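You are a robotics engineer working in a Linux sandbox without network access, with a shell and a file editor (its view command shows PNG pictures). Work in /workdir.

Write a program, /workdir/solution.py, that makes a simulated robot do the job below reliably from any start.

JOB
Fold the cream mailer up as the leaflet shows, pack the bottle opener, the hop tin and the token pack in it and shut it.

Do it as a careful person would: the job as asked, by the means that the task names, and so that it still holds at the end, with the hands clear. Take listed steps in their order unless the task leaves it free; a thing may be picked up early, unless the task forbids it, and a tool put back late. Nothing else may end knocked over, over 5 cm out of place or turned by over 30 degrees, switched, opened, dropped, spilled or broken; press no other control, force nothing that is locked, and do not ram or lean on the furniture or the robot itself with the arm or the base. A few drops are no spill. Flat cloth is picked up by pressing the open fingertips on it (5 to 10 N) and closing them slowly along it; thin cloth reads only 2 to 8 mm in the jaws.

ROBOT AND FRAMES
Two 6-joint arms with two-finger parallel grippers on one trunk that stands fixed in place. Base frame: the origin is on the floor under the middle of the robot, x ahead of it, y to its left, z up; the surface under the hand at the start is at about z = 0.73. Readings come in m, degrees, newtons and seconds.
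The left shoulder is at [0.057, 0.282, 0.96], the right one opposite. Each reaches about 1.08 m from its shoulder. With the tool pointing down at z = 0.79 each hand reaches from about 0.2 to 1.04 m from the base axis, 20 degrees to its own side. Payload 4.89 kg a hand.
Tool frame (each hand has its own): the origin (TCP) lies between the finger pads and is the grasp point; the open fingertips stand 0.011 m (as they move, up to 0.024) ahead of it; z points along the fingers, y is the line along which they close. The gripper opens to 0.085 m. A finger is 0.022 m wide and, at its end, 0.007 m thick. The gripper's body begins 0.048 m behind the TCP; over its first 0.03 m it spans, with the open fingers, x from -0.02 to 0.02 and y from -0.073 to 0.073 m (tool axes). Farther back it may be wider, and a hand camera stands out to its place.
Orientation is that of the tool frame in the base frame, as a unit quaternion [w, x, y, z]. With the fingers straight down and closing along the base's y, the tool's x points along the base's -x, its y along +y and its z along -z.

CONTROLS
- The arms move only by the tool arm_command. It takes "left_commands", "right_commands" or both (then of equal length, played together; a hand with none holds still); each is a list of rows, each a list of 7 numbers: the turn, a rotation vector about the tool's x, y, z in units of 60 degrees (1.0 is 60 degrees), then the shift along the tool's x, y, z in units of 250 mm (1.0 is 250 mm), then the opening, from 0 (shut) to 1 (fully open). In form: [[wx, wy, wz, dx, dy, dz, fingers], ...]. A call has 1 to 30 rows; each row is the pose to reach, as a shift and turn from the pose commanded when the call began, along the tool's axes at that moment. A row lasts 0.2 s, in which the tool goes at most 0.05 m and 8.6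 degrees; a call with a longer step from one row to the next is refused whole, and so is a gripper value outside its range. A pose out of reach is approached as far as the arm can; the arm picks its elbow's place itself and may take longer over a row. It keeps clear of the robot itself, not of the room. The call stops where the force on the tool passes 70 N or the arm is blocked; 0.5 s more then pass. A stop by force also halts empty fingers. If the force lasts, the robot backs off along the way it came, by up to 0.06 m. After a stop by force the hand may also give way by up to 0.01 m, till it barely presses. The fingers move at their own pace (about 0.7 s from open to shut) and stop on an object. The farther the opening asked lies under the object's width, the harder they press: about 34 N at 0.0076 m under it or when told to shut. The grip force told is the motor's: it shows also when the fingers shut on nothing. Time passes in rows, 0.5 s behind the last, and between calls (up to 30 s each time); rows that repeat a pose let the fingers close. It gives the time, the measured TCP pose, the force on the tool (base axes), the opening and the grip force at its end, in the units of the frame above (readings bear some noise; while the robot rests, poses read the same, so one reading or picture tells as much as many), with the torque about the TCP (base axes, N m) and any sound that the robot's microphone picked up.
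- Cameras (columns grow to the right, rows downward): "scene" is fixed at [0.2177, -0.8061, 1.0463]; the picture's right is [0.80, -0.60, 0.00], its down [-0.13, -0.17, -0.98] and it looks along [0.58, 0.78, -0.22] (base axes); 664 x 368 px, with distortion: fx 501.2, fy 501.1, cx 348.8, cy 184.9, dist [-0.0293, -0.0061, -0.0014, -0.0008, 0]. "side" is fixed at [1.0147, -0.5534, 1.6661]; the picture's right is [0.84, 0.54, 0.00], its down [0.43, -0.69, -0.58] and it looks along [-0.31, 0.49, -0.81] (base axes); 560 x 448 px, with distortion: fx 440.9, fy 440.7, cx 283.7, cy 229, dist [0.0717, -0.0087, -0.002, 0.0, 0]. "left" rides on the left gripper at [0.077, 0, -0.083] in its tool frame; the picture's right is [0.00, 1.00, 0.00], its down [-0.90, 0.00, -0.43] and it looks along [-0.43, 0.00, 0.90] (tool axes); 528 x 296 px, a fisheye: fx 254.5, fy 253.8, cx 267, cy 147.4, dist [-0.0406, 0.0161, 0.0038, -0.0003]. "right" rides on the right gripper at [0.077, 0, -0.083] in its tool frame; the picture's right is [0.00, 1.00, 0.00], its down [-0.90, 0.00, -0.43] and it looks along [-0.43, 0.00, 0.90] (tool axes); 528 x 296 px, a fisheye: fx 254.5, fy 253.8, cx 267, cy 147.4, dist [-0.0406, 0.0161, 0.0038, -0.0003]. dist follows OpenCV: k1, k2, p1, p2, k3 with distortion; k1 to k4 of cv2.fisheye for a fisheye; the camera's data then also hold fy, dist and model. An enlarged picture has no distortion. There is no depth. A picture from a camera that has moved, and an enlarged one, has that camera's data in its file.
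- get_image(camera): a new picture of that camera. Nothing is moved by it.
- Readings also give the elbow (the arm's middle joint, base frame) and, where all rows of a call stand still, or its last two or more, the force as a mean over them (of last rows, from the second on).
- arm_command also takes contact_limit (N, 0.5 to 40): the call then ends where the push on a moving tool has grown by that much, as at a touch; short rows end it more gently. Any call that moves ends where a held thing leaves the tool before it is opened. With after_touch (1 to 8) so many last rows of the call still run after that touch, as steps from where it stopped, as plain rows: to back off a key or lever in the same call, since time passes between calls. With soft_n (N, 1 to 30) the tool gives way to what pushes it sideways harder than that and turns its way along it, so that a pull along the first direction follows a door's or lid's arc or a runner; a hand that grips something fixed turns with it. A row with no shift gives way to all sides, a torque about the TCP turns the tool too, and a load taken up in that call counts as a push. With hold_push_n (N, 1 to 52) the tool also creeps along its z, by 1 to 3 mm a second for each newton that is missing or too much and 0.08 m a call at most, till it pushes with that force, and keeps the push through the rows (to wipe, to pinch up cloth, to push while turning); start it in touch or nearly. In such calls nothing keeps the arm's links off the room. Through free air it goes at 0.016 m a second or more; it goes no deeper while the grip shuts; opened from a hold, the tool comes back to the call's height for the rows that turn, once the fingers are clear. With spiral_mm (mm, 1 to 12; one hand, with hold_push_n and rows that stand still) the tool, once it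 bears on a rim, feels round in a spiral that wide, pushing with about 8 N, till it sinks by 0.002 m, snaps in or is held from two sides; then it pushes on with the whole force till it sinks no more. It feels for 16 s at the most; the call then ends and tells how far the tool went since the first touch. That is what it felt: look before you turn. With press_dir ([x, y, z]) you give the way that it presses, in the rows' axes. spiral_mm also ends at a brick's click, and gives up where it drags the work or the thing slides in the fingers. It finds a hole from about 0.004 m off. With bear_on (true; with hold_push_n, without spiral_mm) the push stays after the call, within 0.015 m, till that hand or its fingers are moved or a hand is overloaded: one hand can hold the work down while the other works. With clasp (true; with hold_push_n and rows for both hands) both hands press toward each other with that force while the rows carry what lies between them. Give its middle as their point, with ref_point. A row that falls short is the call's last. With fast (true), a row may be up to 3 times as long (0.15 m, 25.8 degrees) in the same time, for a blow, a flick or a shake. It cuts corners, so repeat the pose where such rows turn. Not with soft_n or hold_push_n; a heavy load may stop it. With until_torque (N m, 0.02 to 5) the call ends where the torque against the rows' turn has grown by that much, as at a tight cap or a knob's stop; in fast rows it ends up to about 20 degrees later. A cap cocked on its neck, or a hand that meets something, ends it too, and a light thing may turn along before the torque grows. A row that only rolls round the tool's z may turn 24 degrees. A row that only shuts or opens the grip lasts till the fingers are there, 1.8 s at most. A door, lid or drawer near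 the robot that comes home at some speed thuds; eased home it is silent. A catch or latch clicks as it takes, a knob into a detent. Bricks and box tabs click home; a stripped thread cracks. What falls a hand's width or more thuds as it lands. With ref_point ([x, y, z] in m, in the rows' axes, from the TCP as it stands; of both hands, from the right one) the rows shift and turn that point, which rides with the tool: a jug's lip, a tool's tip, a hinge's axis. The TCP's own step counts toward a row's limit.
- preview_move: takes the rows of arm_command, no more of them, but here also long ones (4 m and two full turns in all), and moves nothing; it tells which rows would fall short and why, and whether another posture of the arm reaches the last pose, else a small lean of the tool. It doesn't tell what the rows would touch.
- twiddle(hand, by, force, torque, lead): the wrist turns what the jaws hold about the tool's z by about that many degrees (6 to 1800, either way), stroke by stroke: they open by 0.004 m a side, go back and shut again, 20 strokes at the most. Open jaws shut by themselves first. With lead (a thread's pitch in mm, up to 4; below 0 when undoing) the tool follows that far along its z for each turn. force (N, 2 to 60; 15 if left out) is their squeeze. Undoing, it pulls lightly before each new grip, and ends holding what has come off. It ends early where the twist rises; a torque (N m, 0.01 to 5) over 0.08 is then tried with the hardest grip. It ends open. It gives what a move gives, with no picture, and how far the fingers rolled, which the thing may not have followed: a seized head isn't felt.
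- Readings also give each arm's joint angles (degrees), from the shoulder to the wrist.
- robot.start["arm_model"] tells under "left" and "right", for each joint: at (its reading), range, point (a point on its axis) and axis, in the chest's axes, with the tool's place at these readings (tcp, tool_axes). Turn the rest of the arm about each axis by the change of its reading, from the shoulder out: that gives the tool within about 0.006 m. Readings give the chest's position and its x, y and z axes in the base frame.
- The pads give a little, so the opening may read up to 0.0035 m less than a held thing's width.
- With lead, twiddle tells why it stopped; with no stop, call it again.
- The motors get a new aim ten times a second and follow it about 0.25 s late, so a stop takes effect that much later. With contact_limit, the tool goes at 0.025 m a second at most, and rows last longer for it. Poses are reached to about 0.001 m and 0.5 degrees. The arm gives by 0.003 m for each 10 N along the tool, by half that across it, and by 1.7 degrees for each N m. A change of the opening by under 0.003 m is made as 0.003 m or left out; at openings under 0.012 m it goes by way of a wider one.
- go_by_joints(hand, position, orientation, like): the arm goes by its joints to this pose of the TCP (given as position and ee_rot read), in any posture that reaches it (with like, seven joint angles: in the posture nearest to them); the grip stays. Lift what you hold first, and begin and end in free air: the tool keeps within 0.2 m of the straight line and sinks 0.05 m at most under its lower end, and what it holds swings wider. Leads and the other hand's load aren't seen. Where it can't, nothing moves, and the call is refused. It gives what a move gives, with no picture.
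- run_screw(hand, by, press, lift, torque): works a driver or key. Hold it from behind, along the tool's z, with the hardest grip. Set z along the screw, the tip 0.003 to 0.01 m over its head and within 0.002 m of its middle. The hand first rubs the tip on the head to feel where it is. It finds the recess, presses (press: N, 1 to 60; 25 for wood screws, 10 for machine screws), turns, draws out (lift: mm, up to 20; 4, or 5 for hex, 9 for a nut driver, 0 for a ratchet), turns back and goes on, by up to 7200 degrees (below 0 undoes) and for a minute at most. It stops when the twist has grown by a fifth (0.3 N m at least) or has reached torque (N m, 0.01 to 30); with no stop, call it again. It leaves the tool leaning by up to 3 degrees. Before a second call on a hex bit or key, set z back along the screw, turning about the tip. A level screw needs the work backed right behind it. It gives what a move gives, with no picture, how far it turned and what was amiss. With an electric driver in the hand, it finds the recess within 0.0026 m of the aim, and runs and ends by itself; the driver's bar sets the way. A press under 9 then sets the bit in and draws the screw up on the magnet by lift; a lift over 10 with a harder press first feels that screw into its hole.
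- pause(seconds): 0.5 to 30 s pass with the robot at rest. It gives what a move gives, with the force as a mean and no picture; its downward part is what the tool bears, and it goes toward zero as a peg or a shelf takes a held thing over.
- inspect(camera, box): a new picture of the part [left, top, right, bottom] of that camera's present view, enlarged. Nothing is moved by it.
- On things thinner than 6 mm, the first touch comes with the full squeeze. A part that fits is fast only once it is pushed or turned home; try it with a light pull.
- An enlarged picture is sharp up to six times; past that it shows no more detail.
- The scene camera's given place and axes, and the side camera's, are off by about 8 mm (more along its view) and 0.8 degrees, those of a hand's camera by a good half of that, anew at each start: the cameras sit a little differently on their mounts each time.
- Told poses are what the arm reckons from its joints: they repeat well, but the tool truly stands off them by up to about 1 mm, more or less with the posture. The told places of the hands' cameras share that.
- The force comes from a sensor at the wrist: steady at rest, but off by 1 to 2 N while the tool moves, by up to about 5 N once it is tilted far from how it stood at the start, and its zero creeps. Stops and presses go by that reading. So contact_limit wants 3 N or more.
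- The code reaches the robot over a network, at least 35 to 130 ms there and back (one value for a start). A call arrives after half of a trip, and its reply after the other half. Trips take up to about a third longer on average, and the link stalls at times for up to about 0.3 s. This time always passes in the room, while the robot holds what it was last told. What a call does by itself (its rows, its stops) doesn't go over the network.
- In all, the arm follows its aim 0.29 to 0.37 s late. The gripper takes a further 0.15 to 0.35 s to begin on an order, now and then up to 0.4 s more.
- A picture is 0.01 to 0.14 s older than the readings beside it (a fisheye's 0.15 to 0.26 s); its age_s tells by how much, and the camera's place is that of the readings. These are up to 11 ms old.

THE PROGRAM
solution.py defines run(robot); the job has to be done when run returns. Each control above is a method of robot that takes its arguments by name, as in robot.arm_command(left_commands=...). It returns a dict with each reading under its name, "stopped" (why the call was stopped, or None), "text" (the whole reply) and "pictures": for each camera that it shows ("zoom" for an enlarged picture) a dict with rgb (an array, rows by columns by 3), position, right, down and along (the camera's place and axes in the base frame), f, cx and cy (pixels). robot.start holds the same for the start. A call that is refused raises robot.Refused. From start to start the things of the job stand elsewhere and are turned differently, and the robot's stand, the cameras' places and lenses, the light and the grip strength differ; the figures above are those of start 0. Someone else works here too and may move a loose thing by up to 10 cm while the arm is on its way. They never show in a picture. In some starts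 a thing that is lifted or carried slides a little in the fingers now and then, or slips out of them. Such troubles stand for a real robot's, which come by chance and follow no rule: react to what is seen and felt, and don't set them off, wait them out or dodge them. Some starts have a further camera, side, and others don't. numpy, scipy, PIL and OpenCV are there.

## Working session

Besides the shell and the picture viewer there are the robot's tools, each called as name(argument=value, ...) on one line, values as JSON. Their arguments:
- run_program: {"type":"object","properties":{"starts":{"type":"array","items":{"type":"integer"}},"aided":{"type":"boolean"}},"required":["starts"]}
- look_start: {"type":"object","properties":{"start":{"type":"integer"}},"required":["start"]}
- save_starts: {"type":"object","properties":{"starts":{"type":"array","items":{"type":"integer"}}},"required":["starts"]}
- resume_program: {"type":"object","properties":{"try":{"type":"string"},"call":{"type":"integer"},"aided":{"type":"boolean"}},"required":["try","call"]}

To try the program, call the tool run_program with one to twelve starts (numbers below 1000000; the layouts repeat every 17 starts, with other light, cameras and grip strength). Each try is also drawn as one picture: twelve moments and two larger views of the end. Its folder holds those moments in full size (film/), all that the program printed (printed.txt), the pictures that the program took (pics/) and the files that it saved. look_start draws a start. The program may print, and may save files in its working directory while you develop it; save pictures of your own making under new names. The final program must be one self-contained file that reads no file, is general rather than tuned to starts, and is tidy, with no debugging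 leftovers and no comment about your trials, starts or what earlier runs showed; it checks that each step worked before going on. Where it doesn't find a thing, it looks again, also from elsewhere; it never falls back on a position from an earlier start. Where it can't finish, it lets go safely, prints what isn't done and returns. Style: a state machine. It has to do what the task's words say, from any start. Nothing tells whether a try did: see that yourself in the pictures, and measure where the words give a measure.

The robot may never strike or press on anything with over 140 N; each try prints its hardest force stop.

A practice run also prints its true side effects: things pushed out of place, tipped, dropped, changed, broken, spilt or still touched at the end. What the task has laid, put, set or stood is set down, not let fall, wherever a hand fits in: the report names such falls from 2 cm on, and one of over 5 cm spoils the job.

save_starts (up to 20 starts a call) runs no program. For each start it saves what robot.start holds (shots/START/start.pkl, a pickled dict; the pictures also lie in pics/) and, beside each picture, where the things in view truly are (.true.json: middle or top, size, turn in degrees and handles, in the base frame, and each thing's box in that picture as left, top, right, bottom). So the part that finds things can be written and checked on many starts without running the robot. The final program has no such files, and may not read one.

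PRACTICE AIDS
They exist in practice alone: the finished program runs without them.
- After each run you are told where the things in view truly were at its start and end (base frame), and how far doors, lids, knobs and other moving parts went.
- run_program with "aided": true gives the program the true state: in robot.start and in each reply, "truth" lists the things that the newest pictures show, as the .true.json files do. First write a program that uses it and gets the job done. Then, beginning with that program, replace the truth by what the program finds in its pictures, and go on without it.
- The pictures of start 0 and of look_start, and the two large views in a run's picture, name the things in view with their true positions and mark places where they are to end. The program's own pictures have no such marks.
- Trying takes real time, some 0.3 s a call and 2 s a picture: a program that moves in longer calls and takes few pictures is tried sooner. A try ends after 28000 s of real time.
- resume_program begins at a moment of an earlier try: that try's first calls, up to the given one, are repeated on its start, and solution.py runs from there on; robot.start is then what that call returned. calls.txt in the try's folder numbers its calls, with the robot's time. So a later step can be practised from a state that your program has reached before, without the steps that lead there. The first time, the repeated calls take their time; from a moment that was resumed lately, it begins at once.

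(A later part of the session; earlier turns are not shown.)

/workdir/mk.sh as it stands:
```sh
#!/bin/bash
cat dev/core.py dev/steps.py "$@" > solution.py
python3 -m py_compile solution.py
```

```bash
cd /workdir && cat src/a_geom.py src/b_vis.py
```

```text
"""Folds the cream mailer, packs the opener, the tin and the token pack in it and shuts it.

Lengths are in mm and angles in degrees. In the mailer's own frame X runs from the middle of its
bottom toward the lid, Y to the left and Z up from the table. A hand or side is +1 (left) or -1
(right). A pose is (TCP position, rotation matrix, opening).
"""
import re

import cv2
import numpy as np
from scipy.spatial.transform import Rotation

EX, EY, EZ = np.eye(3)
DOWN = np.diag([-1.0, 1.0, -1.0])
TABLE = 730.0
CARD = 3.0
HAND = {1: 'left', -1: 'right'}
SIDE = {1: 'L', -1: 'R'}


class Setback(Exception):
    """A step did not work out; it may be tried again."""


# ---------------------------------------------------------------------------------------------
# Geometry
# ---------------------------------------------------------------------------------------------

def turn(axis, angle):
    return cv2.Rodrigues(np.asarray(axis, float) * np.radians(angle))[0]


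def wrap(angle, period=360):
    return (angle + period / 2) % period - period / 2


def aim(ahead=0, left=0, roll=0):
    """The tool pointing down, rolled, then tipped to point ahead and to the left."""
    return turn(EX, left) @ turn(EY, -ahead) @ DOWN @ turn(EZ, roll)


def tip_reach(opening):
    """How far the fingertips stand ahead of the TCP."""
    return np.sqrt(57.5 ** 2 - (opening / 2 - 5.7) ** 2) - 34.5


def tip_at(point, rot, opening=0, offset=(0, 0, 0)):
    """The pose that brings the middle of the fingertips, plus a tool offset, to the point."""
    lever = np.add(offset, (0, 0, tip_reach(opening)))
    return np.asarray(point, float) - rot @ lever, rot, opening


def touching(point, normal, rot, gap=0):
    """The pose in which the shut fingertips just touch a face at the point."""
    normal = np.asarray(normal, float)
    stand_off = 11 * abs(rot[:, 0] @ normal) + 7.5 * abs(rot[:, 1] @ normal) + gap
    return tip_at(np.add(point, stand_off * normal), rot)


def shifted(pose, x=0, y=0, z=0):
    return pose[0] + (x, y, z), pose[1], pose[2]


def opened(pose, opening):
    return pose[0], pose[1], opening


def swung(pose, axis, angle, pivot):
    rot = turn(axis, angle)
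    return rot @ (pose[0] - pivot) + pivot, rot @ pose[1], pose[2]


class Frame:
    """A place and heading on the table. Called with a pose, it gives that pose in the base frame."""

    def __init__(self, x, y, yaw, z=0.0):
        self.x, self.y, self.yaw = x, y, yaw
        self.origin = np.array([x, y, TABLE + z])
        self.rot = turn(EZ, yaw)

    def point(self, local):
        return np.asarray(local, float) @ self.rot.T + self.origin

    def local(self, point):
        return (np.asarray(point, float) - self.origin) @ self.rot

    def __call__(self, pose):
        return self.point(pose[0]), self.rot @ pose[1], pose[2]


class Slab:
    """A convex outline with a thickness; it may hang on another slab by a crease."""

    def __init__(self, outline, parent=None, pivot=(0, 0), axis=EX, z=(0, CARD)):
        corners = np.array(outline, float)
        if cv2.contourArea(corners.astype(np.float32), True) < 0:
            corners = corners[::-1]
        self.corners, self.parent, self.axis, self.z = corners, parent, axis, z
        self.pivot = np.array([*pivot, CARD / 2])
        sides = np.roll(corners, -1, 0) - corners
        lengths = np.linalg.norm(sides, axis=1)
        self.normals = sides[:, ::-1] * (1, -1) / lengths[:, None]
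        self.offsets = (self.normals * corners).sum(1)
        rim = []
        for corner, side, length, normal in zip(corners, sides, lengths, self.normals):
            count = int(length / 7 + 0.5)
            for k in range(count):
                rim += [[*(corner + side * (k + 0.5) / count), level, *side / length, 0, *normal, 0] for level in z]
        self.rim, self.along, self.outward = np.split(np.array(rim), 3, axis=1)

    def covers(self, points, margin=0.0):
        return (points[:, :2] @ self.normals.T < self.offsets + margin).all(1)


def mailer_panels():
    """F and B are the front and back walls. Per side: e ears, o outer wall, t its top, i inner wall, w wing."""
    def both_halves(half):
        return half + [(x, -y) for x, y in half[::-1]]

    panels = {
        'base': Slab(both_halves([(-61.6, 103.2), (61.6, 103.2)])),
        'F': Slab(both_halves([(-124.5, 100), (-61.6, 100)]), 'base', (-61.6, 0), EY),
        'B': Slab(both_halves([(61.6, 100), (124.5, 100)]), 'base', (61.6, 0), -EY),
        'lid': Slab(both_halves([(124.5, 93), (244, 93)]), 'B', (124.5, 0), -EY),
        'flap': Slab(both_halves([(244, 88), (278, 88), (294, 82), (300.5, 66)]), 'lid', (244, 0), -EY),
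    }
    ear = [(123, 100), (121, 132), (107.5, 157), (69, 157), (65, 153), (65, 100)]
    wing = [(127, 92), (140, 119), (163, 138), (177.5, 146), (218, 146), (237, 92)]
    for s, k in SIDE.items():
        for name, parent, crease, outline in (
                ('eF', 'F', 100, [(-x, y) for x, y in ear]),
                ('eB', 'B', 100, ear),
                ('o', 'base', 103.2, [(-63.5, 103.2), (63.5, 103.2), (63.5, 166.3), (-63.5, 166.3)]),
                ('t', 'o' + k, 166.3, [(-60, 166.3), (60, 166.3), (60, 173.2), (-60, 173.2)]),
                ('i', 't' + k, 173.2, [(-59.5, 173.2), (59.5, 173.2), (56, 234.5), (-56, 234.5)]),
                ('w', 'lid', 92, wing)):
            panels[name + k] = Slab([(x, y * s) for x, y in outline], parent, (0, crease * s), EX * s)
    return panels


MAILER = mailer_panels()
ITEMS = {
    'bottle opener': {
        'handle': Slab([(-60, -12), (17, -12), (17, 12), (-60, 12)], z=(0, 18)),
        'head': Slab([(17, -9), (40, -19), (55, -19), (60, -14), (60, 14), (55, 19), (40, 19), (17, 9)], z=(7.5, 10.5))},
    'token pack': {'pack': Slab([(-37.5, -23), (37.5, -23), (37.5, 23), (-37.5, 23)], z=(0, 18))},
    'hop tin': {'tin': Slab([27.2 * turn(EZ, a)[:2, 0] for a in range(0, 360, 18)], z=(0, 19))},
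}


def placement(folds, name, model=MAILER):
    """Rotation and shift that take a panel from the flat blank to where the folds put it."""
    slab = model[name]
    if slab.parent is None:
        return np.eye(3), np.zeros(3)
    rot, shift = placement(folds, slab.parent, model)
    fold = turn(slab.axis, folds.get(name, 0))
    return rot @ fold, shift + rot @ (slab.pivot - fold @ slab.pivot)


def on_panel(folds, name, x, y, z=CARD / 2):
    rot, shift = placement(folds, name)
    return rot @ (x, y, z) + shift


def outer_normal(folds, name):
    return -placement(folds, name)[0][:, 2]


def pushing(folds, name, x, y, rot, gap=0):
    """The shut fingertips on the outer face of a panel."""
    return touching(on_panel(folds, name, x, y, 0), outer_normal(folds, name), rot, gap)


# ---------------------------------------------------------------------------------------------
# Pictures
# ---------------------------------------------------------------------------------------------

OWN_FINGERS = np.array([(-25, 14), (25, 14), (42, 36), (50, 80), (92, 72), (215, 160),
                        (-215, 160), (-92, 72), (-50, 80), (-42, 36)])


def sample(image, pixels):
    flat = pixels.reshape(-1, 2).astype(np.float32)
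    padded = np.resize(flat, (len(flat) // 512 + 1, 512, 2))
    values = cv2.remap(image, padded, None, cv2.INTER_LINEAR, borderMode=cv2.BORDER_CONSTANT)
    return values.reshape(-1, *image.shape[2:])[:len(flat)].reshape(*pixels.shape[:-1], *image.shape[2:])


class View:
    """A picture of a hand's camera, taken with the fingers shut.

    mount holds the shift and turn by which that camera sits off its told place.
    """

    def __init__(self, picture, mount):
        self.lens, self.mount = picture, mount
        self.told_origin = np.array(picture['position']) * 1000
        self.told_axes = np.array([picture['right'], picture['down'], picture['along']])
        self.colour = np.log(cv2.GaussianBlur(picture['rgb'].astype(np.float32), (0, 0), 0.6) + 10)
        height, width = self.colour.shape[:2]
        centre = np.array([picture['cx'], picture['cy']])
        self.clear = np.zeros((height, width), np.float32)
        cv2.circle(self.clear, tuple(map(int, centre)), int(picture['f']), 1, -1)
        cv2.fillPoly(self.clear, [(OWN_FINGERS * picture['f'] / 254.5 + centre).astype(np.int32)], 0)
        self.clear[:2] = self.clear[-2:] = 0
        gx, gy = (cv2.Sobel(self.colour, cv2.CV_32F, *order) / 8 for order in ((1, 0), (0, 1)))
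        tensor = np.dstack([(gx * gx).mean(2), (gx * gy).mean(2), (gy * gy).mean(2)]) * self.clear[..., None]
        self.tensors = {blur: cv2.GaussianBlur(tensor, (0, 0), blur) if blur else tensor for blur in (0, 1.5, 3)}

    @property
    def origin(self):
        return self.told_origin + self.mount[:3] @ self.told_axes

    def project(self, points):
        seen = (points - self.origin) @ (turn(self.mount[3:], 1) @ self.told_axes).T
        off_axis = np.hypot(seen[..., 0], seen[..., 1]) + 1e-9
        angle = np.arctan2(off_axis, seen[..., 2])
        radius = angle * np.polyval([*self.lens['dist'][3::-1], 1], np.minimum(angle, 1.3) ** 2)
        scale = (radius / off_axis)[..., None] * (self.lens['f'], self.lens['fy'])
        return seen[..., :2] * scale + (self.lens['cx'], self.lens['cy'])

    def project_edges(self, points, along):
        """The pixels of edge points, and the unit normals of the edges there."""
        pixels = self.project(points)
        step = self.project(points + along) - pixels
        return pixels, step[..., ::-1] * (1, -1) / (np.linalg.norm(step, axis=-1, keepdims=True) + 1e-9)

    def contrast(self, pixels, normals, blur=0):
        """How much more the colour changes across the normals than along the edge."""
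        xx, xy, yy = np.moveaxis(sample(self.tensors[blur], pixels), -1, 0)
        across = xx * normals[..., 0] ** 2 + 2 * xy * normals[..., 0] * normals[..., 1] + yy * normals[..., 1] ** 2
        return np.sqrt(np.maximum(across - 1.5 * (xx + yy - across), 0))

    def colours(self, points):
        """The log colours at the points, and whether they are in clear view."""
        pixels = self.project(points)
        return sample(self.colour, pixels), sample(self.clear, pixels) > 0.99


class Shape:
    """A model of slabs with its place (x, y, yaw, z) and fold angles, to be matched with views."""

    def __init__(self, model, state):
        self.model, self.state = model, dict(state)

    @property
    def frame(self):
        return Frame(self.state['x'], self.state['y'], self.state['yaw'], self.state.get('z', 0))

    def rims(self):
        """Points along all slab edges with their directions and outward normals, in the shape's frame."""
        parts = []
        for name, slab in self.model.items():
            rot, shift = placement(self.state, name, self.model)
            middle = slab.rim * (1, 1, 0) + (0, 0, np.mean(slab.z))
            parts.append(np.hstack([slab.rim @ rot.T + shift, slab.along @ rot.T, slab.outward @ rot.T,
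                                    (middle + 2.5 * slab.outward) @ rot.T + shift]))
        return np.split(np.vstack(parts), 4, axis=1)

    def hidden(self, points, view):
        """Which of the points, given in the shape's frame, the shape hides from the view."""
        eye = self.frame.local(view.origin)
        hidden = np.zeros(len(points), bool)
        for name, slab in self.model.items():
            rot, shift = placement(self.state, name, self.model)
            start, end = (points - shift) @ rot, (eye - shift) @ rot
            for level in slab.z:
                part = (level - start[:, 2]) / (end[2] - start[:, 2] + 1e-9)
                hidden |= (part > 1e-4) & (part < 1) & slab.covers(start + part[:, None] * (end - start))
        return hidden

    def showing(self, views, names=None):
        """For each view, the indices of the rim points that should show as edges in it."""
        points, _, outward, beside = self.rims()
        free = np.concatenate([np.full(len(slab.rim), names is None or name in names)
                               for name, slab in self.model.items()])
        for name, slab in self.model.items():
            rot, shift = placement(self.state, name, self.model)
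            local = (beside - shift) @ rot
            free &= ~(slab.covers(local, 0.3) & (local[:, 2] > slab.z[0] - 0.3) & (local[:, 2] < slab.z[1] + 0.3))
        free = np.flatnonzero(free)
        chosen = []
        for view in views:
            clear = sample(view.clear, view.project(self.frame.point(points[free]))) > 0.99
            chosen.append(free[clear & ~self.hidden(points[free] + 0.2 * outward[free], view)])
        return chosen

    def edges(self, views, chosen):
        points, along, _, _ = self.rims()
        frame = self.frame
        return [view.project_edges(frame.point(points[k]), along[k] @ frame.rot.T) for view, k in zip(views, chosen)]

    def support(self, views, names=None, blur=0):
        """From 0 to 1, how well the pictures bear out the edges that should show."""
        values = np.concatenate([view.contrast(*edge, blur)
                                 for view, edge in zip(views, self.edges(views, self.showing(views, names)))])
        return float((values / (values + 0.04)).sum() / (len(values) + 8))

    def search(self, views, reach, swing, step, keep=1):
        """Tries a grid of shifts and turns; returns the best few states."""
        points, along, _, _ = self.rims()
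        chosen = [k[::max(1, len(k) // 90)] for k in self.showing(views)]
        line = np.arange(-reach, reach + 0.1, step)
        shifts = np.array([(dx, dy, 0) for dx in line for dy in line])
        yaw_step = np.degrees(step / np.linalg.norm(points[:, :2], axis=1).max()) * 1.2
        found = []
        for dyaw in np.linspace(-swing, swing, 2 * int(np.ceil(swing / yaw_step)) + 1):
            frame = Frame(self.state['x'], self.state['y'], self.state['yaw'] + dyaw, self.state.get('z', 0))
            score = np.zeros(len(shifts))
            for view, k in zip(views, chosen):
                if len(k):
                    normals = view.project_edges(frame.point(points[k]), along[k] @ frame.rot.T)[1]
                    pixels = view.project(frame.point(points[k]) + shifts[:, None])
                    values = view.contrast(pixels, normals, 3 if step > 5 else 1.5)
                    score += (values / (values + 0.04)).sum(1)
            best = score.argmax()
            found.append((score[best], dict(self.state, x=frame.x + shifts[best, 0], y=frame.y + shifts[best, 1],
                                            yaw=frame.yaw)))
        return [state for _, state in sorted(found, key=lambda pair: -pair[0])[:keep]]

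    def scan(self, views, fold, angles, names):
        """Sets a fold to the angle at which the named panels match best."""
        scores = [Shape(self.model, {**self.state, fold: a}).support(views, names, 1.5) for a in angles]
        self.state[fold] = float(angles[int(np.argmax(scores))])

    def fit(self, views, keys=('x', 'y', 'yaw'), windows=(6, 4, 3, 2), mounts=()):
        """Pulls the edges onto the pictures' by adjusting the keys of the state and any camera mounts."""
        slots = [(self.state, key) for key in keys] + [(mount, k) for mount in mounts for k in range(6)]
        spreads = np.array([20.0] * len(keys) + [3, 3, 3, 0.5, 0.5, 0.5] * len(mounts))
        for key in keys:
            self.state.setdefault(key, 0.0)
        prior = np.array([holder[key] for holder, key in slots[:len(keys)]] + [0.0] * 6 * len(mounts))
        for window in windows:
            chosen = self.showing(views)
            edges = self.edges(views, chosen)
            steps = np.arange(-window, window + 0.1, 0.25)
            misses, weights = [], []
            for view, (pixels, normals) in zip(views, edges):
                profile = view.contrast(pixels[:, None] + steps[:, None] * normals[:, None], normals[:, None])
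                profile = profile * np.exp(-0.5 * (steps / (1.2 * window)) ** 2)
                peak = profile.max(1, keepdims=True)
                near = np.abs(steps - steps[profile.argmax(1)][:, None]) < 1.3
                mass = np.maximum(profile - 0.6 * peak, 0) * near + 1e-9
                misses.append((mass * steps).sum(1) / mass.sum(1))
                weights.append(peak[:, 0] ** 2 / (peak[:, 0] ** 2 + 0.05 ** 2))
            misses, weights = np.concatenate(misses), np.concatenate(weights)
            slopes = []
            for holder, key in slots:
                holder[key] += 0.05
                slopes.append(np.concatenate([((moved[0] - pixels) * normals).sum(1) / 0.05 for moved, (pixels, normals)
                                              in zip(self.edges(views, chosen), edges)]))
                holder[key] -= 0.05
            slopes = np.array(slopes).T
            drift = np.array([holder[key] for holder, key in slots]) - prior
            change = np.zeros(len(slots))
            for _ in range(5):
                robust = 0.3 * weights / (1 + ((misses - slopes @ change) / (0.3 * window)) ** 2)
                change = np.linalg.solve(slopes.T * robust @ slopes + np.diag(spreads ** -2),
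                                         slopes.T * robust @ misses - drift / spreads ** 2)
            for (holder, key), delta in zip(slots, change):
                holder[key] += delta
        return self


class TopView:
    """The views laid flat on a grid over the table, rows along x and columns along y."""

    def __init__(self, views, low=(250, -800), high=(1300, 850), cell=4.0, height=CARD):
        self.low, self.cell = np.array(low, float), cell
        x, y = np.meshgrid(*(np.arange(a, b, cell) for a, b in zip(low, high)), indexing='ij')
        self.points = np.dstack([x, y, np.full_like(x, TABLE + height)])
        self.layers = [view.colours(self.points) for view in views]

    def place(self, scores):
        return self.low + self.cell * np.array(np.unravel_index(scores.argmax(), scores.shape))

    def cells(self, points):
        return np.round((points[..., :2] - self.low) / self.cell).astype(np.int32)

    def outline(self, shape):
        """The cells that a flat shape covers."""
        mask = np.zeros(self.points.shape[:2], np.uint8)
        for slab in shape.model.values():
            corners = shape.frame.point(np.c_[slab.corners, np.zeros(len(slab.corners))])
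            cv2.fillPoly(mask, [self.cells(corners)[:, ::-1].copy()], 1)
        return mask


def footprint(model, yaw, cell, size):
    """The model's outline, turned, as a square mask about its origin."""
    mask = np.zeros((2 * size + 1, 2 * size + 1), np.uint8)
    for slab in model.values():
        corners = slab.corners @ turn(EZ, yaw)[:2, :2].T / cell + size
        cv2.fillPoly(mask, [np.round(corners[:, ::-1] * 8).astype(np.int32)], 1, shift=3)
    return mask


def best_match(top, evidence, model, yaws, size, band):
    """Where and how turned the evidence is highest inside the model's outline and lowest around it."""
    best = (-np.inf, None)
    ring = np.ones((2 * band + 1, 2 * band + 1), np.uint8)
    for yaw in yaws:
        inside = footprint(model, yaw, top.cell, size)
        around = cv2.dilate(inside, ring) - inside
        kernel = inside / inside.sum() - around / around.sum()
        scores = cv2.filter2D(evidence.astype(np.float32), -1, kernel.astype(np.float32),
                              borderType=cv2.BORDER_CONSTANT)
        if scores.max() > best[0]:
            x, y = top.place(scores)
            best = (float(scores.max()), {'x': x, 'y': y, 'yaw': float(yaw)})
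    return best


def table_colour(view):
    """The log colour of the table: the warmer half of what lies in the middle of the reach."""
    x, y = np.meshgrid(np.arange(560, 900, 10.0), np.arange(-450, 560, 10.0))
    colours, clear = view.colours(np.dstack([x, y, np.full_like(x, TABLE)]))
    colours = colours[clear]
    warmth = colours[:, 0] - colours[:, 2]
    return np.median(colours[warmth > np.percentile(warmth, 55)], 0)


def paleness(top, views):
    """From -1 (table) to 1 (card, paper or floor), averaged over the views that see each cell."""
    total, count = 0.0, 1e-3
    for view, (colours, clear) in zip(views, top.layers):
        tint = colours - table_colour(view)
        total = total + np.clip((tint[..., 2] - tint[..., 0]) / 0.12 - 1.4, -1, 1) * clear
        count = count + clear
    return total / count


def find_blank(views):
    top = TopView(views, cell=6.0)
    _, state = best_match(top, paleness(top, views), MAILER, range(0, 360, 4), 60, 4)
    blank = Shape(MAILER, state)
    blank.state = blank.search(views, 9, 3, 3)[0]
    return blank.fit(views)
```

```bash
cd /workdir && cat dev/core.py
```

```text
import re, numpy as np, cv2
from scipy.spatial.transform import Rotation as Rot
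EX,EY,EZ=np.eye(3); DOWN=np.diag([-1.,1,-1]); TABLE=730.
HAND={1:'left',-1:'right'}
def unit(a): a=np.array(a,float); return a/np.linalg.norm(a)
def rv(axis,deg): return Rot.from_rotvec(np.array(axis,float)*np.radians(deg)).as_matrix()
def rz(d): return rv(EZ,d)
def ori(tx=0,ty=0,roll=0): return rv(EX,ty)@rv(EY,-tx)@DOWN@rz(roll)
def tipz(w): return np.sqrt(57.5**2-(w/2-5.7)**2)-34.5
def tool(P,R,w=0,loc=(0,0,0)): return (np.array(P,float)-R@(np.array(loc,float)+[0,0,tipz(w)]),R,w)
def touch(P,n,R,w=0,gap=0):
    n=unit(n); d=11*abs(R[:,0]@n)+(w/2+7.5)*abs(R[:,1]@n)
    return tool(np.array(P,float)+(d+gap)*n,R,w)
def shift(pose,d,w=None): return (pose[0]+np.array(d,float),pose[1],pose[2] if w is None else w)
def proj(p,P):
    d=np.asarray(P,float)/1000-p['position']; x=d@p['right'];y=d@p['down'];z=d@p['along']
    if p.get('model')=='fisheye':
        r=np.hypot(x,y)+1e-12;t=np.arctan2(r,z);k=p['dist'];td=t*(1+k[0]*t**2+k[1]*t**4+k[2]*t**6+k[3]*t**8)
        return np.stack([p['f']*td*x/r+p['cx'],p['fy']*td*y/r+p['cy']],-1)
    x=x/z;y=y/z
    if 'dist' in p:
        k=p['dist'];r2=x*x+y*y;s=1+k[0]*r2+k[1]*r2**2+k[4]*r2**3
        x,y=x*s+2*k[2]*x*y+k[3]*(r2+2*x*x),y*s+k[2]*(r2+2*y*y)+2*k[3]*x*y
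    return np.stack([p['f']*x+p['cx'],p.get('fy',p['f'])*y+p['cy']],-1)
PANELS={'F':('base',(-61.6,0),EY),'B':('base',(61.6,0),-EY),'lid':('B',(124.5,0),-EY),'flap':('lid',(244,0),-EY)}
for s,k in((1,'L'),(-1,'R')):
    for n,par,y in(('eF','F',100),('eB','B',100),('o','base',103.2),('t','o'+k,166.3),('i','t'+k,173.2),('w','lid',92)): PANELS[n+k]=(par,(0,y*s),EX*s)
SIDE={1:'L',-1:'R'}
def panel(A,n):
    if n=='base': return np.eye(3),np.zeros(3)
    par,piv,ax=PANELS[n]; R0,t0=panel(A,par); R=rv(ax,A.get(n,0)); piv=np.array([*piv,1.5])
    return R0@R,t0+R0@(piv-R@piv)
def at(A,n,x,y,z=1.5): R,t=panel(A,n); return R@np.array([x,y,z],float)+t
def push(A,n,x,y,R,w=0,gap=0): return touch(at(A,n,x,y,0),-panel(A,n)[0][:,2],R,w,gap)
class Box:
    def __init__(s,x,y,yaw): s.x,s.y,s.yaw=x,y,yaw; s.o=np.array([x,y,TABLE]); s.M=rz(yaw)
    def pt(s,P): return np.asarray(P,float)@s.M.T+s.o
    def __call__(s,pose): return (s.pt(pose[0]),s.M@pose[1],pose[2])
    def __repr__(s): return 'Box(%.1f,%.1f,%.1f)'%(s.x,s.y,s.yaw)
class Halt(Exception): pass
class Rig:
    def __init__(s,robot):
        s.r=robot; s.cmd={}; s.loose=set(); s.T={}; s.n=0; s.cams={}; s.take(robot.start)
        for h in HAND: s.cmd[h]=(s.pos(h),s.rot(h),0 if s.gap(h)<6 else min(85,s.gap(h))); s.loose.add(h)
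    def take(s,r):
        if 'left_position' in r: s.last=r
        for t in r.get('truth',[]): s.T[t['name'].replace('cream mailer ','')]=dict(t,n=s.n)
        for c,p in r.get('pictures',{}).items(): s.cams[c]=p
        return r
    def pos(s,h): return np.array(s.last[HAND[h]+'_position'],float)*1000
    def rot(s,h): q=s.last[HAND[h]+'_ee_rot']; return Rot.from_quat([*q[1:],q[0]]).as_matrix()
    def force(s,h): return np.array(s.last[HAND[h]+'_contact_force'],float)
    def gap(s,h): return s.last[HAND[h]+'_opening']*1000
    def go(s,paths,step=48,turn=8.3,again=4,**kw):
        n=max(len(v) for v in paths.values()); cur={h:s.cmd[h] for h in paths}; rows={h:[] for h in paths}
        for i in range(n):
            to={h:v[min(i,len(v)-1)] for h,v in paths.items()}
            w={h:Rot.from_matrix(cur[h][1].T@to[h][1]).as_rotvec() for h in paths}
            m=int(np.ceil(max(1,*(np.linalg.norm(to[h][0]-cur[h][0])/step for h in paths),*(np.degrees(np.linalg.norm(w[h]))/turn for h in paths))-1e-6))
            for h in paths: rows[h]+=[(cur[h][0]+(to[h][0]-cur[h][0])*k/m,cur[h][1]@Rot.from_rotvec(w[h]*k/m).as_matrix(),to[h][2]) for k in range(1,m+1)]
            cur=to
        for i in range(0,len(rows[h]),30):
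            a=dict(kw)
            for h,v in rows.items():
                p0,R0,_=s.cmd[h]
                a[HAND[h]+'_commands']=[[*map(float,np.degrees(Rot.from_matrix(R0.T@R).as_rotvec())/60),*map(float,R0.T@(p-p0)/250),float(w/85)] for p,R,w in v[i:i+30]]
            s.n+=1; r=s.take(s.r.arm_command(**a)); short='out of reach' in r['text']
            for h,v in rows.items():
                s.cmd[h]=v[i:i+30][-1]
                lost=r['stopped'] or short or 'hold_push_n' in kw or 'soft_n' in kw
                if lost or h in s.loose: s.cmd[h]=(s.pos(h),s.rot(h),s.cmd[h][2]); s.loose.discard(h)
                if lost: s.loose.add(h)
            for k in r:
                if k!='text' and ('reach' in k or 'clear' in k or 'sound' in k or 'heard' in k or 'microphone' in k): log('  !!',k,r[k])
            if 'click' in r['text'] or 'thud' in r['text']: log('  >>',[l for l in r['text'].split('\n') if 'click' in l or 'thud' in l])
            if r['stopped']:
                s.loose|=set(HAND); log('  stop:',r['stopped'][:110])
                if 'left the tool' in r['stopped'] and again>0:
                    k=i+int(re.search(r'row (\d+)',r['stopped']).group(1))-1 if 'row ' in r['stopped'] else len(rows[h])-1
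                    return s.go({h:v[k:] for h,v in rows.items()},step,turn,again-1,**kw)
                if 'contact_limit' not in kw: raise Halt(r['stopped'])
                break
        return r
    def wait(s,t): s.n+=1; return s.take(s.r.pause(seconds=t))
    def bear(s,h,n=18):
        return s.go({h:[s.cmd[h]]*2},hold_push_n=n,bear_on=True,press_dir=list(map(float,s.cmd[h][1].T@-EZ)))
    def zoom(s,cam,P,half,name=None):
        if cam not in s.cams: s.n+=1; s.take(s.r.get_image(camera=cam))
        p=s.cams[cam]; u=proj(p,P); H,W=p['rgb'].shape[:2]
        w=half*p['f']/np.linalg.norm(np.array(P)-p['position']*1000); hh=w*H/W
        box=[int(max(0,u[0]-w)),int(max(0,u[1]-hh)),int(min(W,u[0]+w)),int(min(H,u[1]+hh))]
        s.n+=1; r=s.take(s.r.inspect(camera=cam,box=box))
        if name: cv2.imwrite('z_%03d_%s.png'%(s.n,name),r['pictures']['zoom']['rgb'][...,::-1])
        return r['pictures']['zoom']
# ---- dev only
import builtins
np.set_printoptions(precision=1,suppress=True,linewidth=200)
_LOG=open('log.txt','w') if not __import__('os').path.exists('mk.sh') else __import__('sys').stdout
def log(*a): builtins.print(*a,file=_LOG,flush=True)
TN={'front wall':'F','back wall':'B','lid':'lid','tuck flap':'flap'}
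for s,k in(('left','L'),('right','R')): TN.update({s+' front ear':'eF'+k,s+' back ear':'eB'+k,s+' outer wall':'o'+k,s+' wall top':'t'+k,s+' inner wall':'i'+k,s+' lid wing':'w'+k})
def angles(g): return {v:g.T[k]['now'] for k,v in TN.items() if k in g.T}
def true_box(g):
    t=g.T['cream mailer']; c=np.array(t['centre'])*1000; yaw=t['yaw']+90
    P=[];Q=[]
    for k,v in TN.items():
        if k in g.T and g.T[k]['n']==t['n']:
            A=angles(g); par,piv,ax=PANELS[v]; pv={'eF':-93,'eB':93,'w':182}.get(v[:-1],0) if piv[0]==0 else piv[0]
            if v[0]=='o' or v in('F','B'): P.append(at(A,par,pv,piv[1])[:2]); Q.append(np.array(g.T[k]['pivot'][:2])*1000)
    if len(P)>=3 and t['tilt']<2:
        P=np.array([[0,0]]+P);Q=np.array([c[:2]]+Q); a=P-P.mean(0); b=Q-Q.mean(0)
        y=np.degrees(np.arctan2((a[:,0]*b[:,1]-a[:,1]*b[:,0]).sum(),(a*b).sum())); yaw=yaw+np.clip((y-yaw+180)%360-180,-.5,.5)
        c=Q.mean(0)-rz(yaw)[:2,:2]@P.mean(0)
    return Box(c[0],c[1],(yaw+180)%360-180)
def rep(g,tag,keys=None):
    t=g.T.get('cream mailer',{}); old=getattr(g,'old',{}); A=angles(g)
    ch=' '.join('%s=%.0f'%(k,v) for k,v in A.items() if abs(v-old.get(k,0))>=1.5 or (keys and k in keys.split()))
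    g.old={k:(v if abs(v-old.get(k,0))>=1.5 else old.get(k,0)) for k,v in A.items()}
    log('%d t%.0f %s | %s | c%s y%s t%s | L%s R%s o%.1f/%.1f'%(g.n,g.last['clock'],tag,ch,(np.array(t.get('centre',[0]))*1000).astype(int),t.get('yaw',0)+90,t.get('tilt'),np.round(g.force(1)).astype(int),np.round(g.force(-1)).astype(int),g.gap(1),g.gap(-1)))
def main(robot,f):
    g=Rig(robot); g.key=int(__import__('os').getcwd().split('start')[-1])
    try: f(g)
    except Halt as e: log('HALT',e); rep(g,'halt'); g.zoom('scene',true_box(g).pt((0,0,60)),220,'halt')
    log(angles(g))
```

```bash
cd /workdir && cat dev/steps.py; for f in dev/e20.py dev/e21.py dev/e22.py dev/e24.py mk.sh; do echo "#### $f"; cat $f; done
```

```text
def snap(g,b,name,cam='scene',z=50,half=240): g.zoom(cam,b.pt((20,0,z)),half,name)
def pic(g,cam,name):
    g.n+=1; r=g.take(g.r.get_image(camera=cam)); cv2.imwrite('z_%03d_%s.png'%(g.n,name),r['pictures'][cam]['rgb'][...,::-1])
def cage(g,a,b):
    def pose(B,s,gap,z): return B(tool((-s*(74.5+gap),s*(164.5+gap),z),DOWN))
    g.go({s:[pose(a,s,4,60),pose(a,s,4,6)] for s in HAND})
    g.go({s:[pose(a,s,4,0),pose(a,s,0.5,0)] for s in HAND},step=8); rep(g,'caged')
    n=int(max(np.hypot(b.x-a.x,b.y-a.y)/25,abs(b.yaw-a.yaw)/6))+1
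    mid=[Box(a.x+(b.x-a.x)*k/n,a.y+(b.y-a.y)*k/n,a.yaw+(b.yaw-a.yaw)*k/n) for k in range(1,n+1)]
    g.go({s:[pose(m,s,0.5,0) for m in mid]+[pose(b,s,0.5,0)] for s in HAND}); rep(g,'moved')
    g.go({s:[pose(b,s,3,1),pose(b,s,3,60)] for s in HAND}); rep(g,'up')
def hold(x,y,R,z=0): return touch((x,y,3+z),EZ,R)
def ramp(P,R,s=20):
    """the narrow side of the shut fingers (tool -x) carries point P, s mm above the tip"""
    return tool(P,R,0,(-11,0,-s))
def front_wall(g,b):
    RH=ori(0,-28); RP=ori(20,10); Y=-30; RC=ori(22,20)
    edge=lambda th: at({'F':th},'F',-124.5,Y,0)
    g.go({1:[b(hold(18,10,RH,60)),b(hold(18,10,RH,3))],-1:[b(shift(ramp(edge(0),RP),(-25,0,90))),b(shift(ramp(edge(0),RP),(-10,0,0)))]})
    g.bear(1,22); rep(g,'hold')
    g.go({-1:[b(shift(ramp(edge(0),RP),(0,0,-12)))]+[b(ramp(edge(t),RP)) for t in(0,10,20,30)]},step=10); rep(g,'F30','F')
    g.go({-1:[b(ramp(edge(t),RP)) for t in(40,50,60,70)]+[b(push({'F':t},'F',-108,Y,ori(20+(t-80)/20,10+(t-80)/4))) for t in(80,90,100,110,120)]+[b(push({'F':t},'F',-108,Y,RC)) for t in(128,135,141,146,146)]}); rep(g,'F146','F eFL')
    g.wait(12); rep(g,'dwell','F eFL')
    g.go({-1:[b(push({'F':t},'F',-108,Y,RC)) for t in(130,110,90,70)]+[b(shift(push({'F':70},'F',-108,Y,RC),(-10,-40,60)))]}); rep(g,'rel','F eFL')
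    g.go({1:[b(hold(18,10,RH,100))]}); rep(g,'free','F')
def pinch(s,th,w,y=0,r=30,z=0,lean=0):
    """grip on the front wall standing at th degrees, tip r mm from its crease"""
    R=rv(EY,th-90)@ori(0,-s*lean,s*90)
    return tool(at({'F':th},'F',-61.6-r,y)+[0,0,z],R,3)[:2]+(w,)
def turned(pose,R,c,d=0): return (R@(pose[0]-c)+c+d,R@pose[1],pose[2])
def back_wall(g,b,F=82,deep=158,dwell=14):
    RP=rz(18)@ori(0,58,90); X=268
    onto=lambda P,s=22: tool(P,RP,0,(11,-7.5,-s))
    under=lambda th: onto(at({'B':th-5,'lid':7},'flap',X-4,-88,0))
    low=touch((X-8,-62,2),EZ,RP); P=lambda th,w=0: pinch(1,th,w,25)
    g.go({1:[b(shift(P(F,30),(-10,0,70))),b(P(F,30))],-1:[b(shift(low,(0,-100,120))),b(shift(low,(0,-100,5)))]})
    g.go({1:[b(P(F))]}); rep(g,'pinch','F')
    g.go({1:[b(turned(P(F-15),rv(EX,-14),np.array([0,200,0.])))]},step=30,turn=5); rep(g,'lifted','F B')
    g.go({-1:[b(low)]},step=25); rep(g,'under')
    g.go({1:[b(shift(P(F-5),(0,0,1)))],-1:[b(under(11))]},step=25,turn=5); rep(g,'down','F B')
    RH=ori(5,-28)
    g.go({1:[b(P(F-5,30))]})
    g.go({1:[b(shift(P(F,30),(-10,0,60))),b(hold(5,0,RH,75)),b(hold(5,0,RH,8))]}); rep(g,'open','F B')
    g.bear(1,20)
    g.go({-1:[b(under(t)) for t in range(15,91,5)]}); rep(g,'B90','B lid flap')
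    g.go({-1:[b(under(t)) for t in range(80,39,-10)]})
    H=lambda z: hold(-15,170,ori(0,-30),z)
    g.go({1:[b(hold(5,0,RH,20)),b(H(20)),b(H(3))]}); g.bear(1,30)
    RV=ori(-10,15,90); RM=rz(25)@ori(0,45,90)
    g.go({-1:[b(under(t)) for t in range(50,101,10)]+[b(push({'B':t},'flap',X,-66,RP)) for t in(112,120,126)]})
    g.go({-1:[b(push({'B':126},'lid',190,-40,RM)),b(push({'B':126},'B',110,-10,RV))]},step=30); rep(g,'slid','B lid')
    g.go({-1:[b(push({'B':t},'B',110,-10,RV)) for t in(134,140,145,150,154,158,deep,deep)]}); rep(g,'deep','B eBL')
    for k in range(int(dwell//14)): g.wait(14); rep(g,'dwell','B eBL')
    g.go({-1:[b(push({'B':t},'B',110,-10,RV)) for t in(135,115)]+[b(tool((150,-10,60),RV))]},step=30); rep(g,'rel','B lid eBL eBR')
    g.go({-1:[b(tool((150,-225,110),RV))],1:[b(H(110))]})
def ear_path(s,f,W):
    """s side, f -1 front / +1 back"""
    wall='B' if f>0 else 'F'; n='e'+wall+SIDE[s]
    if f<0: P=lambda th,gap=0: push({wall:W,n:th},n,-97,s*140,ori(18-th/6,-50*s),gap=gap)
    else: P=lambda th,gap=0: push({wall:W,n:th},n,97,s*np.interp(th,[30,70],[146,140]),ori(np.interp(th,[-35,0,40,146],[-10,3,20,12]),-55*s),gap=gap)
    return n,P
def grab(g,b,h,F=82,other=None):
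    y=45*h; paths={h:[b(pinch(h,F,30,y,z=75)),b(pinch(h,F,30,y))]}
    if other: paths[-h]=other
    g.go(paths); g.go({h:[b(pinch(h,F,0,y))]}); g.go({h:[b(pinch(h,88,0,y))]}); rep(g,'pinch','F')
def drop(g,b,h,other=None):
    y=45*h; g.go({h:[b(pinch(h,88,30,y))]}); paths={h:[b(pinch(h,88,30,y,z=85))]}
    if other: paths[-h]=other
    g.go(paths)
def ears(g,b,s,B=85):
    for f in(-1,1):
        n,P=ear_path(s,f,B if f>0 else 88); t0=-58 if f>0 else -20
        g.go({s:[b(shift(P(t0,6),(0,45*s,0))),b(P(t0,6))]+[b(P(t)) for t in(t0/2,0,15,30,50,70,90,110,125,138,146+3*f+3,146+3*f+3)]})
        g.wait(3)
        g.go({s:[b(P(t)) for t in(130,110,90,70)]+[b(shift(P(70),(0,75*s,0)))]}); rep(g,'rel',n+' F B')
def ear_start(b,s):
    n,P=ear_path(s,-1,88); return [b(shift(P(-25,6),(0,60*s,90))),b(shift(P(-25,6),(0,45*s,0)))]
def side_paths(s):
    k=SIDE[s]; X=-10; R=ori(0,-45*s)
    under=lambda th,up=24: tool(at({'o'+k:th},'i'+k,X,234*s,0),R,0,(0,-14.5*s,-up))
    def roll(phi,lean,w=None,y=224):
        t=min(95,phi*0.8); A={'o'+k:90,'t'+k:t,'i'+k:phi-t}; P=at(A,'i'+k,X,y*s,0); Rr=ori(0,-lean*s)
        if w is None: w=(105.5-abs(P[1]))/np.cos(np.radians(lean))+max(0,-37*np.tan(np.radians(lean)))
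        return tool(P,Rr,w,(0,-s*w/2,0))
    return k,X,R,under,roll
def side_wall(g,b,s,first,nudge=False,Y=224,tilt=0):
    k,X,R,under,roll=side_paths(s); keys='B o%s t%s i%s'%((k,)*3); y=-45*s
    low=touch((X,226*s,2),EZ,R)
    if nudge:
        RN=ori(-10,-45*s); N=lambda th: push({'B':th},'w'+k,200,130*s,RN)
        g.go({s:[b(shift(N(68),(0,45*s,0))),b(N(68)),b(N(80)),b(N(86)),b(N(91)),b(N(91))]}); rep(g,'nudge','B lid')
        g.go({s:[b(N(80)),b(shift(N(80),(0,60*s,0))),b(shift(low,(0,35*s,110)))]}); rep(g,'nudged','B lid')
    lifted=turned(pinch(-s,80 if first else 88,0,y),rv(EX,s*(6 if first else 7)),np.array([0,-s*(200 if first else 103),0.]))
    g.go({s:[b(shift(low,(0,35*s,60))),b(shift(low,(0,30*s,0)))],-s:[b(lifted)]},turn=6)
    g.go({s:[b(low)]},step=15)
    g.go({-s:[b(pinch(-s,89,0,y,z=0))],s:[b(under(17))]},step=20,turn=4)
    g.go({s:[b(under(t)) for t in(25,35,45)]+[b(push({'o'+k:t},'i'+k,X,213*s,R)) for t in(55,65,75,85,90)]+[b(push({'o'+k:90,'t'+k:t},'i'+k,X,213*s,R)) for t in(15,30)]}); rep(g,'phi30',keys)
    g.go({s:[b(roll(30,45,60,213))]*3+[b(roll(phi,lean,60,yy)) for phi,lean,yy in((45,42,213),(60,38,215),(75,32,218),(90,25,220),(102,18,222),(115,12,Y))]}); rep(g,'phi115',keys)
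    for phi,lean in((135,0),(150,-tilt),(165,-tilt/2),(180,0)):
        g.go({s:[b(roll(phi,lean,y=Y))]*2}); rep(g,'phi%d'%phi,keys)
        if np.linalg.norm(g.force(s))>30: raise Halt('jam')
    p=roll(180,0,y=Y); g.go({s:[b(shift(p,(0,0,0),0))]}); rep(g,'squeeze',keys)
    for dz in(4,8):
        r=g.go({s:[b(shift(p,(0,0,-dz),0))]*2}); rep(g,'press',keys)
    g.go({s:[b(shift(p,(0,0,-2),0))]})
    g.go({s:[b(shift(p,(0,0,0),30))]}); rep(g,'open',keys)
    g.go({s:[b(shift(p,(0,0,90),30))]}); rep(g,'up',keys)
def item(g,name):
    t=g.T[name]; return Box(t['centre'][0]*1000,t['centre'][1]*1000,t['yaw'])
def flap_grip(s,phi,w,B=86,lid=0):
    A={'B':B,'lid':lid,'flap':phi}; R=rv(EY,90-B-lid-phi)@ori(0,-55*s,-90*s)
    return tool(at(A,'flap',272,60*s),R,3)[:2]+(w,)
def crease_flap(g,b,s,top=85):
    P=lambda phi,w,**k: flap_grip(s,phi,w,**k)
    g.go({s:[b(shift(P(0,45),(0,70*s,25))),b(P(0,45))]})
    g.go({s:[b(P(0,0))]}); rep(g,'flap pinch','B lid flap')
    g.go({s:[b(P(t,0)) for t in np.linspace(0,top,12)[1:]]}); rep(g,'flap top','B lid flap')
    g.go({s:[b(P(t,0)) for t in np.linspace(top,top*.55,6)[1:]]}); rep(g,'flap back','B lid flap')
    g.go({s:[b(P(top*.55,20))]})
    g.go({s:[b(shift(P(top*.55,20),(0,115*s,10)))]}); rep(g,'flap free','B lid flap')
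def wing_pose(s,th,r,B,lid=0,w=None,gap=0):
    n='w'+SIDE[s]; A={'B':B,'lid':lid,n:th}; R=rv(EY,90-B-lid)@ori(0,-70*s,-90*s)
    P=at(A,n,182,(92+r)*s,0); N=-panel(A,n)[0][:,2]; back=-panel(A,'lid')[0][:,2]
    c=P+N*(11*abs(R[:,0]@N)+3.75*abs(R[:,1]@N)+gap)
    if w is None: w=(at(A,'lid',182,0,0)-c)@back-3.75
    return tool(c+back*(w/2+3.75),R,w)
def wing_path(s,top):
    W=lambda *a,**k: wing_pose(s,*a,**k)
    return [W(0,48,80,w=60,gap=15)],[W(t,r,B,l,w=60) for t,r,B,l in((0,48,85,0),(12,48,91,3),(28,48,92,4),(45,48,92,4),(60,47,92,3),(75,46,91,2),(90,44,89,0),(105,42,87,0),(120,39,86,0),(132,36,86,0))],[W(t,34,86) for t in(142,152,top)]
def crease_wing(g,b,s,top=163,dwell=2):
    n='w'+SIDE[s]; a,c,d=wing_path(s,top); keys='B lid '+n
    g.go({s:[b(shift(a[0],(-60,70*s,30))),b(shift(a[0],(0,45*s,15))),b(a[0])]}); rep(g,'behind',keys)
    g.go({s:[b(p) for p in c[:4]]}); rep(g,'w45',keys)
    g.go({s:[b(p) for p in c[4:]]}); rep(g,'w132',keys)
    g.go({s:[b(p) for p in d for _ in(0,1)]}); rep(g,'wtop',keys)
    g.wait(dwell); rep(g,'dwell',keys)
    g.go({s:[b(c[-1])]*3+[b(p) for p in c[-2:4:-1]]+[b(shift(c[5],(0,60*s,20)))]}); rep(g,'wfree',keys)
def corner(th,phi,lean,Y,w=None,r=36,B=87):
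    """open jaws astride the crease between lid and flap"""
    A={'B':B,'lid':th+90-B,'flap':phi}; R=ori(lean,0,-90)
    N=-panel(A,'flap')[0][:,2]; M=-panel(A,'lid')[0][:,2]; u=R[:,1]*np.sign(R[0,1])
    P=at(A,'flap',244+r,Y,0); P=P-u*0+N*max(0,7.5*(u@N))
    if w is None: w=(at(A,'lid',200,Y,0)-P)@M/(u@M)
    return tool(P+u*w/2,R,w)
def lid_stop(s,Y,B=87,gap=0): return push({'B':B},'B',110,Y,ori(-14,-58*s),gap=gap)
def carry(g,h,it,b,grip,width,spot,turn,rolls,lean=0):
    """grip: (x on the item, closing direction in the item's frame); turn: the item's yaw in the box"""
    best=None
    for flip in(0,180):
        for sym in rolls:
            r0=(-(it.yaw+grip[1]-90)+flip+180)%360-180; r1=(r0-(b.yaw+turn+sym-it.yaw)+180)%360-180
            if abs(r1+b.yaw)<100 and (best is None or abs(r0)<abs(best[0])): best=(r0,r1)
    r0,r1=best; log('rolls',best)
    P=it.pt((grip[0],0,0)); w=min(85,width+28); A=lambda z,w: tool(P+(0,0,z),ori(0,0,r0),width)[:2]+(w,)
    p=g.cmd[h][0]
    via=b.pt((-45,270*h,135))
    g.go({h:[(np.array([p[0],p[1],max(p[2],TABLE+130)]),g.cmd[h][1],w),(via,ori(0,0,r0/2),w),A(90,w),A(4,w)]})
    g.go({h:[A(4,max(0,width-8))]}); rep(g,'grip'); ww=max(0,width-8)
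    R1=b.M@rv(EX,lean)@b.M.T@ori(0,0,r1); Q=lambda z,w=ww,d=(0,0): tool(b.pt((spot[0]+d[0],spot[1]+d[1],z)),R1,width)[:2]+(w,)
    mid=(via,ori(0,0,(r0+r1)/2),ww)
    g.go({h:[A(110,ww),mid,(via,R1,ww),Q(110,d=(-30,0)),Q(100),Q(20)]}); rep(g,'over')
    g.go({h:[Q(7+abs(lean)*.4),Q(7+abs(lean)*.4)]},step=10); rep(g,'down')
    g.go({h:[Q(7+abs(lean)*.4,width+6)]}); rep(g,'let go')
    g.go({h:[Q(100,width+6)]})
def shove(g,b,h,P,n,dist,R):
    """the shut fingers push from P along -n"""
    n=np.array(n,float); T=lambda d,z=0: b(touch(np.array(P)-n*d+(0,0,z),n,R))
    g.go({h:[T(-5,90),T(-5,90),T(-5,90),T(-5)]}); g.go({h:[T(dist),T(dist)]},step=10); rep(g,'shoved')
    g.go({h:[T(dist-4),T(dist-4,110)]})
def where(g,b,names):
    for n in names:
        t=g.T[n]; log('   ',n,b.M.T@(np.array(t['centre'])*1000-b.o),t['yaw']-b.yaw,t['tilt'],'fresh' if t['n']==g.n else 'old')
def pack(g,b):
    carry(g,1,item(g,'bottle opener'),b,(-5,90),25,(6,5),-90,(0,)); pic(g,'left','opener'); where(g,b,['bottle opener'])
    shove(g,b,1,(6-12.5,0,7),-EX,26,ori(0,0,-90)); pic(g,'left','opener'); where(g,b,['bottle opener'])
    g.go({1:[b(tool((-20,260,130),ori()))]})
    carry(g,-1,item(g,'token pack'),b,(0,0),75,(-21,-17),90,(0,180)); pic(g,'right','pack'); where(g,b,['token pack'])
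    shove(g,b,-1,(-21,-17+37.5,7),EY,26,ori()); pic(g,'right','pack'); where(g,b,['token pack'])
    g.go({-1:[b(tool((-20,-230,130),ori()))]})
    t=item(g,'hop tin'); t=Box(t.x,t.y,0)
    carry(g,1,t,b,(0,90),54,(-18,37),0,(0,),6); pic(g,'left','tin'); where(g,b,['hop tin','token pack','bottle opener'])
def lid_creases(g,b):
    g.go({1:[b(tool((-20,220,170),ori(0,-30,-45)))]})
    grab(g,b,-1,88); crease_flap(g,b,1); snap(g,b,'flap',z=120)
    crease_wing(g,b,1); snap(g,b,'wingL',z=120)
    drop(g,b,-1); g.go({-1:[b(tool((-40,-220,170),ori(0,30,45)))],1:[b(tool((-60,200,150),ori(0,0,0)))]}); pic(g,'scene','x'); b=true_box(g)
    grab(g,b,1,88); crease_wing(g,b,-1); drop(g,b,1); snap(g,b,'wingR',z=120)
def shut(g,b,top=118):
    keys='B lid flap wL wR'; Y=50; S=lid_stop(1,75,90,-1.5); C=lambda th,phi,lean,w=None,r=37: corner(th,phi,lean,Y,w,r,90)
    g.go({1:[b(tool((-40,260,150),ori(0,-30,0))),b(shift(S,(25,170,60))),b(shift(S,(20,0,5)))],-1:[b(shift(C(0,42,-10,75,48),(-20,-200,50)))]})
    g.go({1:[b(S),b(S)]},step=10); rep(g,'stop',keys)
    g.go({-1:[b(shift(C(0,42,-10,75,48),(0,0,35))),b(C(0,42,-10,75,48))]}); rep(g,'over',keys)
    g.go({-1:[b(C(th,phi,lean,75,r)) for th,phi,lean,r in((4,55,-10,48),(12,66,-10,48),(22,74,-8,47),(32,82,-4,46),(32,82,-4,46))]},step=15); rep(g,'th32',keys)
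    for th,phi,lean,r in((42,90,2,44),(48,100,10,41),(53,110,17,39),(58,top,22,37),(63,top-2,24,37),(68,top-6,25,37)):
        g.go({-1:[b(C(th,phi,lean,None,r))]*2},step=15); rep(g,'th%d'%th,keys)
    snap(g,b,'in',z=80)
    def rear(th,a,lean,w):
        R=ori(lean,0,-90); return tool(at({'B':90,'lid':th},'lid',124.5+a,Y,0),R,w,(0,np.sign(R[0,1])*w/2,0))
    g.go({-1:[b(rear(69,78,20,70))]*2}); rep(g,'open',keys)
    g.go({-1:[b(rear(t,80,l,70)) for t,l in((74,15),(80,10),(85,5),(89,3),(89,3))]},step=8); rep(g,'down',keys)
    g.go({-1:[b(shift(rear(89,80,3,70),(0,0,40)))]}); rep(g,'off',keys)
    T=lambda th: push({'B':90,'lid':th},'lid',228,0,ori(10,0))
    g.go({-1:[b(shift(T(70),(0,0,10)))]*3+[b(T(t)) for t in(72,78,84,88,90,90)]}); rep(g,'pressed',keys)
    g.go({-1:[b(T(92))]*2}); rep(g,'pressed',keys); g.wait(3)
    g.go({-1:[b(shift(T(90),(0,0,100)))],1:[b(shift(S,(20,0,10))),b(shift(S,(20,150,100)))]}); rep(g,'free',keys)
    g.wait(8); rep(g,'later',keys); snap(g,b,'shut',z=50)
def seat(g,b,s):
    k=SIDE[s]; T=lambda z: b(touch((0,92*s,67+z),EZ,ori(0,0,-90*s)))
    g.go({s:[T(40)]*4+[T(2)]})
    for z in(-2,-5):
        g.go({s:[T(z)]*2}); rep(g,'seat','t%s i%s'%(k,k))
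    g.go({s:[T(50)]}); rep(g,'seated','t%s i%s'%(k,k))
#### dev/e20.py
def job(g):
    v=g.key//17
    a=true_box(g); b=Box(490+92,60,0)
    cage(g,a,b); pic(g,'scene','caged'); b=true_box(g)
    front_wall(g,b); pic(g,'scene','F'); b=true_box(g)
    back_wall(g,b,82,(163,160,166)[v],14); snap(g,b,'B'); b=true_box(g); log(b)
    grab(g,b,1,other=[b(tool((0,-260,130),ori(10,45)))]+ear_start(b,-1)); ears(g,b,-1,angles(g)['B'])
    drop(g,b,1,[b(tool((0,-230,150),ori(0,20)))]); snap(g,b,'earsR'); b=true_box(g)
    g.go({1:[b(tool((-60,200,150),ori(10,-45)))]})
    grab(g,b,-1,other=ear_start(b,1)); ears(g,b,1,angles(g)['B']); snap(g,b,'earsL'); b=true_box(g); log(b)
    side_wall(g,b,1,True,True); snap(g,b,'sideL')
    drop(g,b,-1); g.go({-1:[b(tool((-60,-200,150),ori(10,45)))]}); snap(g,b,'sideL'); b=true_box(g); log(b)
    grab(g,b,1,88); side_wall(g,b,-1,False); drop(g,b,1); snap(g,b,'sideR'); rep(g,'end')
def run(robot): main(robot,job)
#### dev/e21.py
def job(g):
    pic(g,'scene','a'); b=true_box(g); log(b)
    side_wall(g,b,1,True,True)
    drop(g,b,-1); g.go({-1:[b(tool((-60,-200,150),ori(10,45)))]}); snap(g,b,'sideL'); b=true_box(g); log(b)
    grab(g,b,1,88); side_wall(g,b,-1,False); drop(g,b,1); g.go({-1:[b(tool((-20,-230,130),ori()))]}); pic(g,'scene','sides'); rep(g,'end')
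def run(robot): main(robot,job)
#### dev/e22.py
def job(g):
    pic(g,'scene','a'); pic(g,'side','a'); b=true_box(g); log(b)
    seat(g,b,1)
    pack(g,b); pic(g,'scene','a'); b=true_box(g); log(b)
    lid_creases(g,b); b=true_box(g); log(b)
    shut(g,b)
def run(robot): main(robot,job)
#### dev/e24.py
import pickle
def job(g):
    out={'truth':g.r.start['truth'],'start':g.r.start['pictures']}
    def both(tag):
        out[tag]={}
        for h in HAND:
            r=g.take(g.r.get_image(camera=HAND[h])); out[tag][HAND[h]]=r['pictures'][HAND[h]]; out[tag][HAND[h]+'_tool']=(g.pos(h),g.rot(h))
    out['start_tool']={h:(g.pos(h),g.rot(h)) for h in HAND}
    g.go({h:[(np.array([470,260.*h,1150]),DOWN,0)]*2 for h in HAND}); both('survey')
    b=true_box(g); c=b.pt((55,0,0))
    g.go({h:[(np.array([min(c[0],720),c[1]+170*h,1050]),ori(0,-12*h,80*h),0)]*2 for h in HAND}); both('sides')
    g.go({h:[(np.array([min(c[0],720)-70,c[1]+170*h,1020]),ori(0,0,-15*h),0)]*2 for h in HAND}); both('front')
    out['T']=g.T; pickle.dump(out,open('data.pkl','wb')); log(b)
def run(robot): main(robot,job)
#### mk.sh
#!/bin/bash
cat dev/core.py dev/steps.py "$@" > solution.py
python3 -m py_compile solution.py
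```

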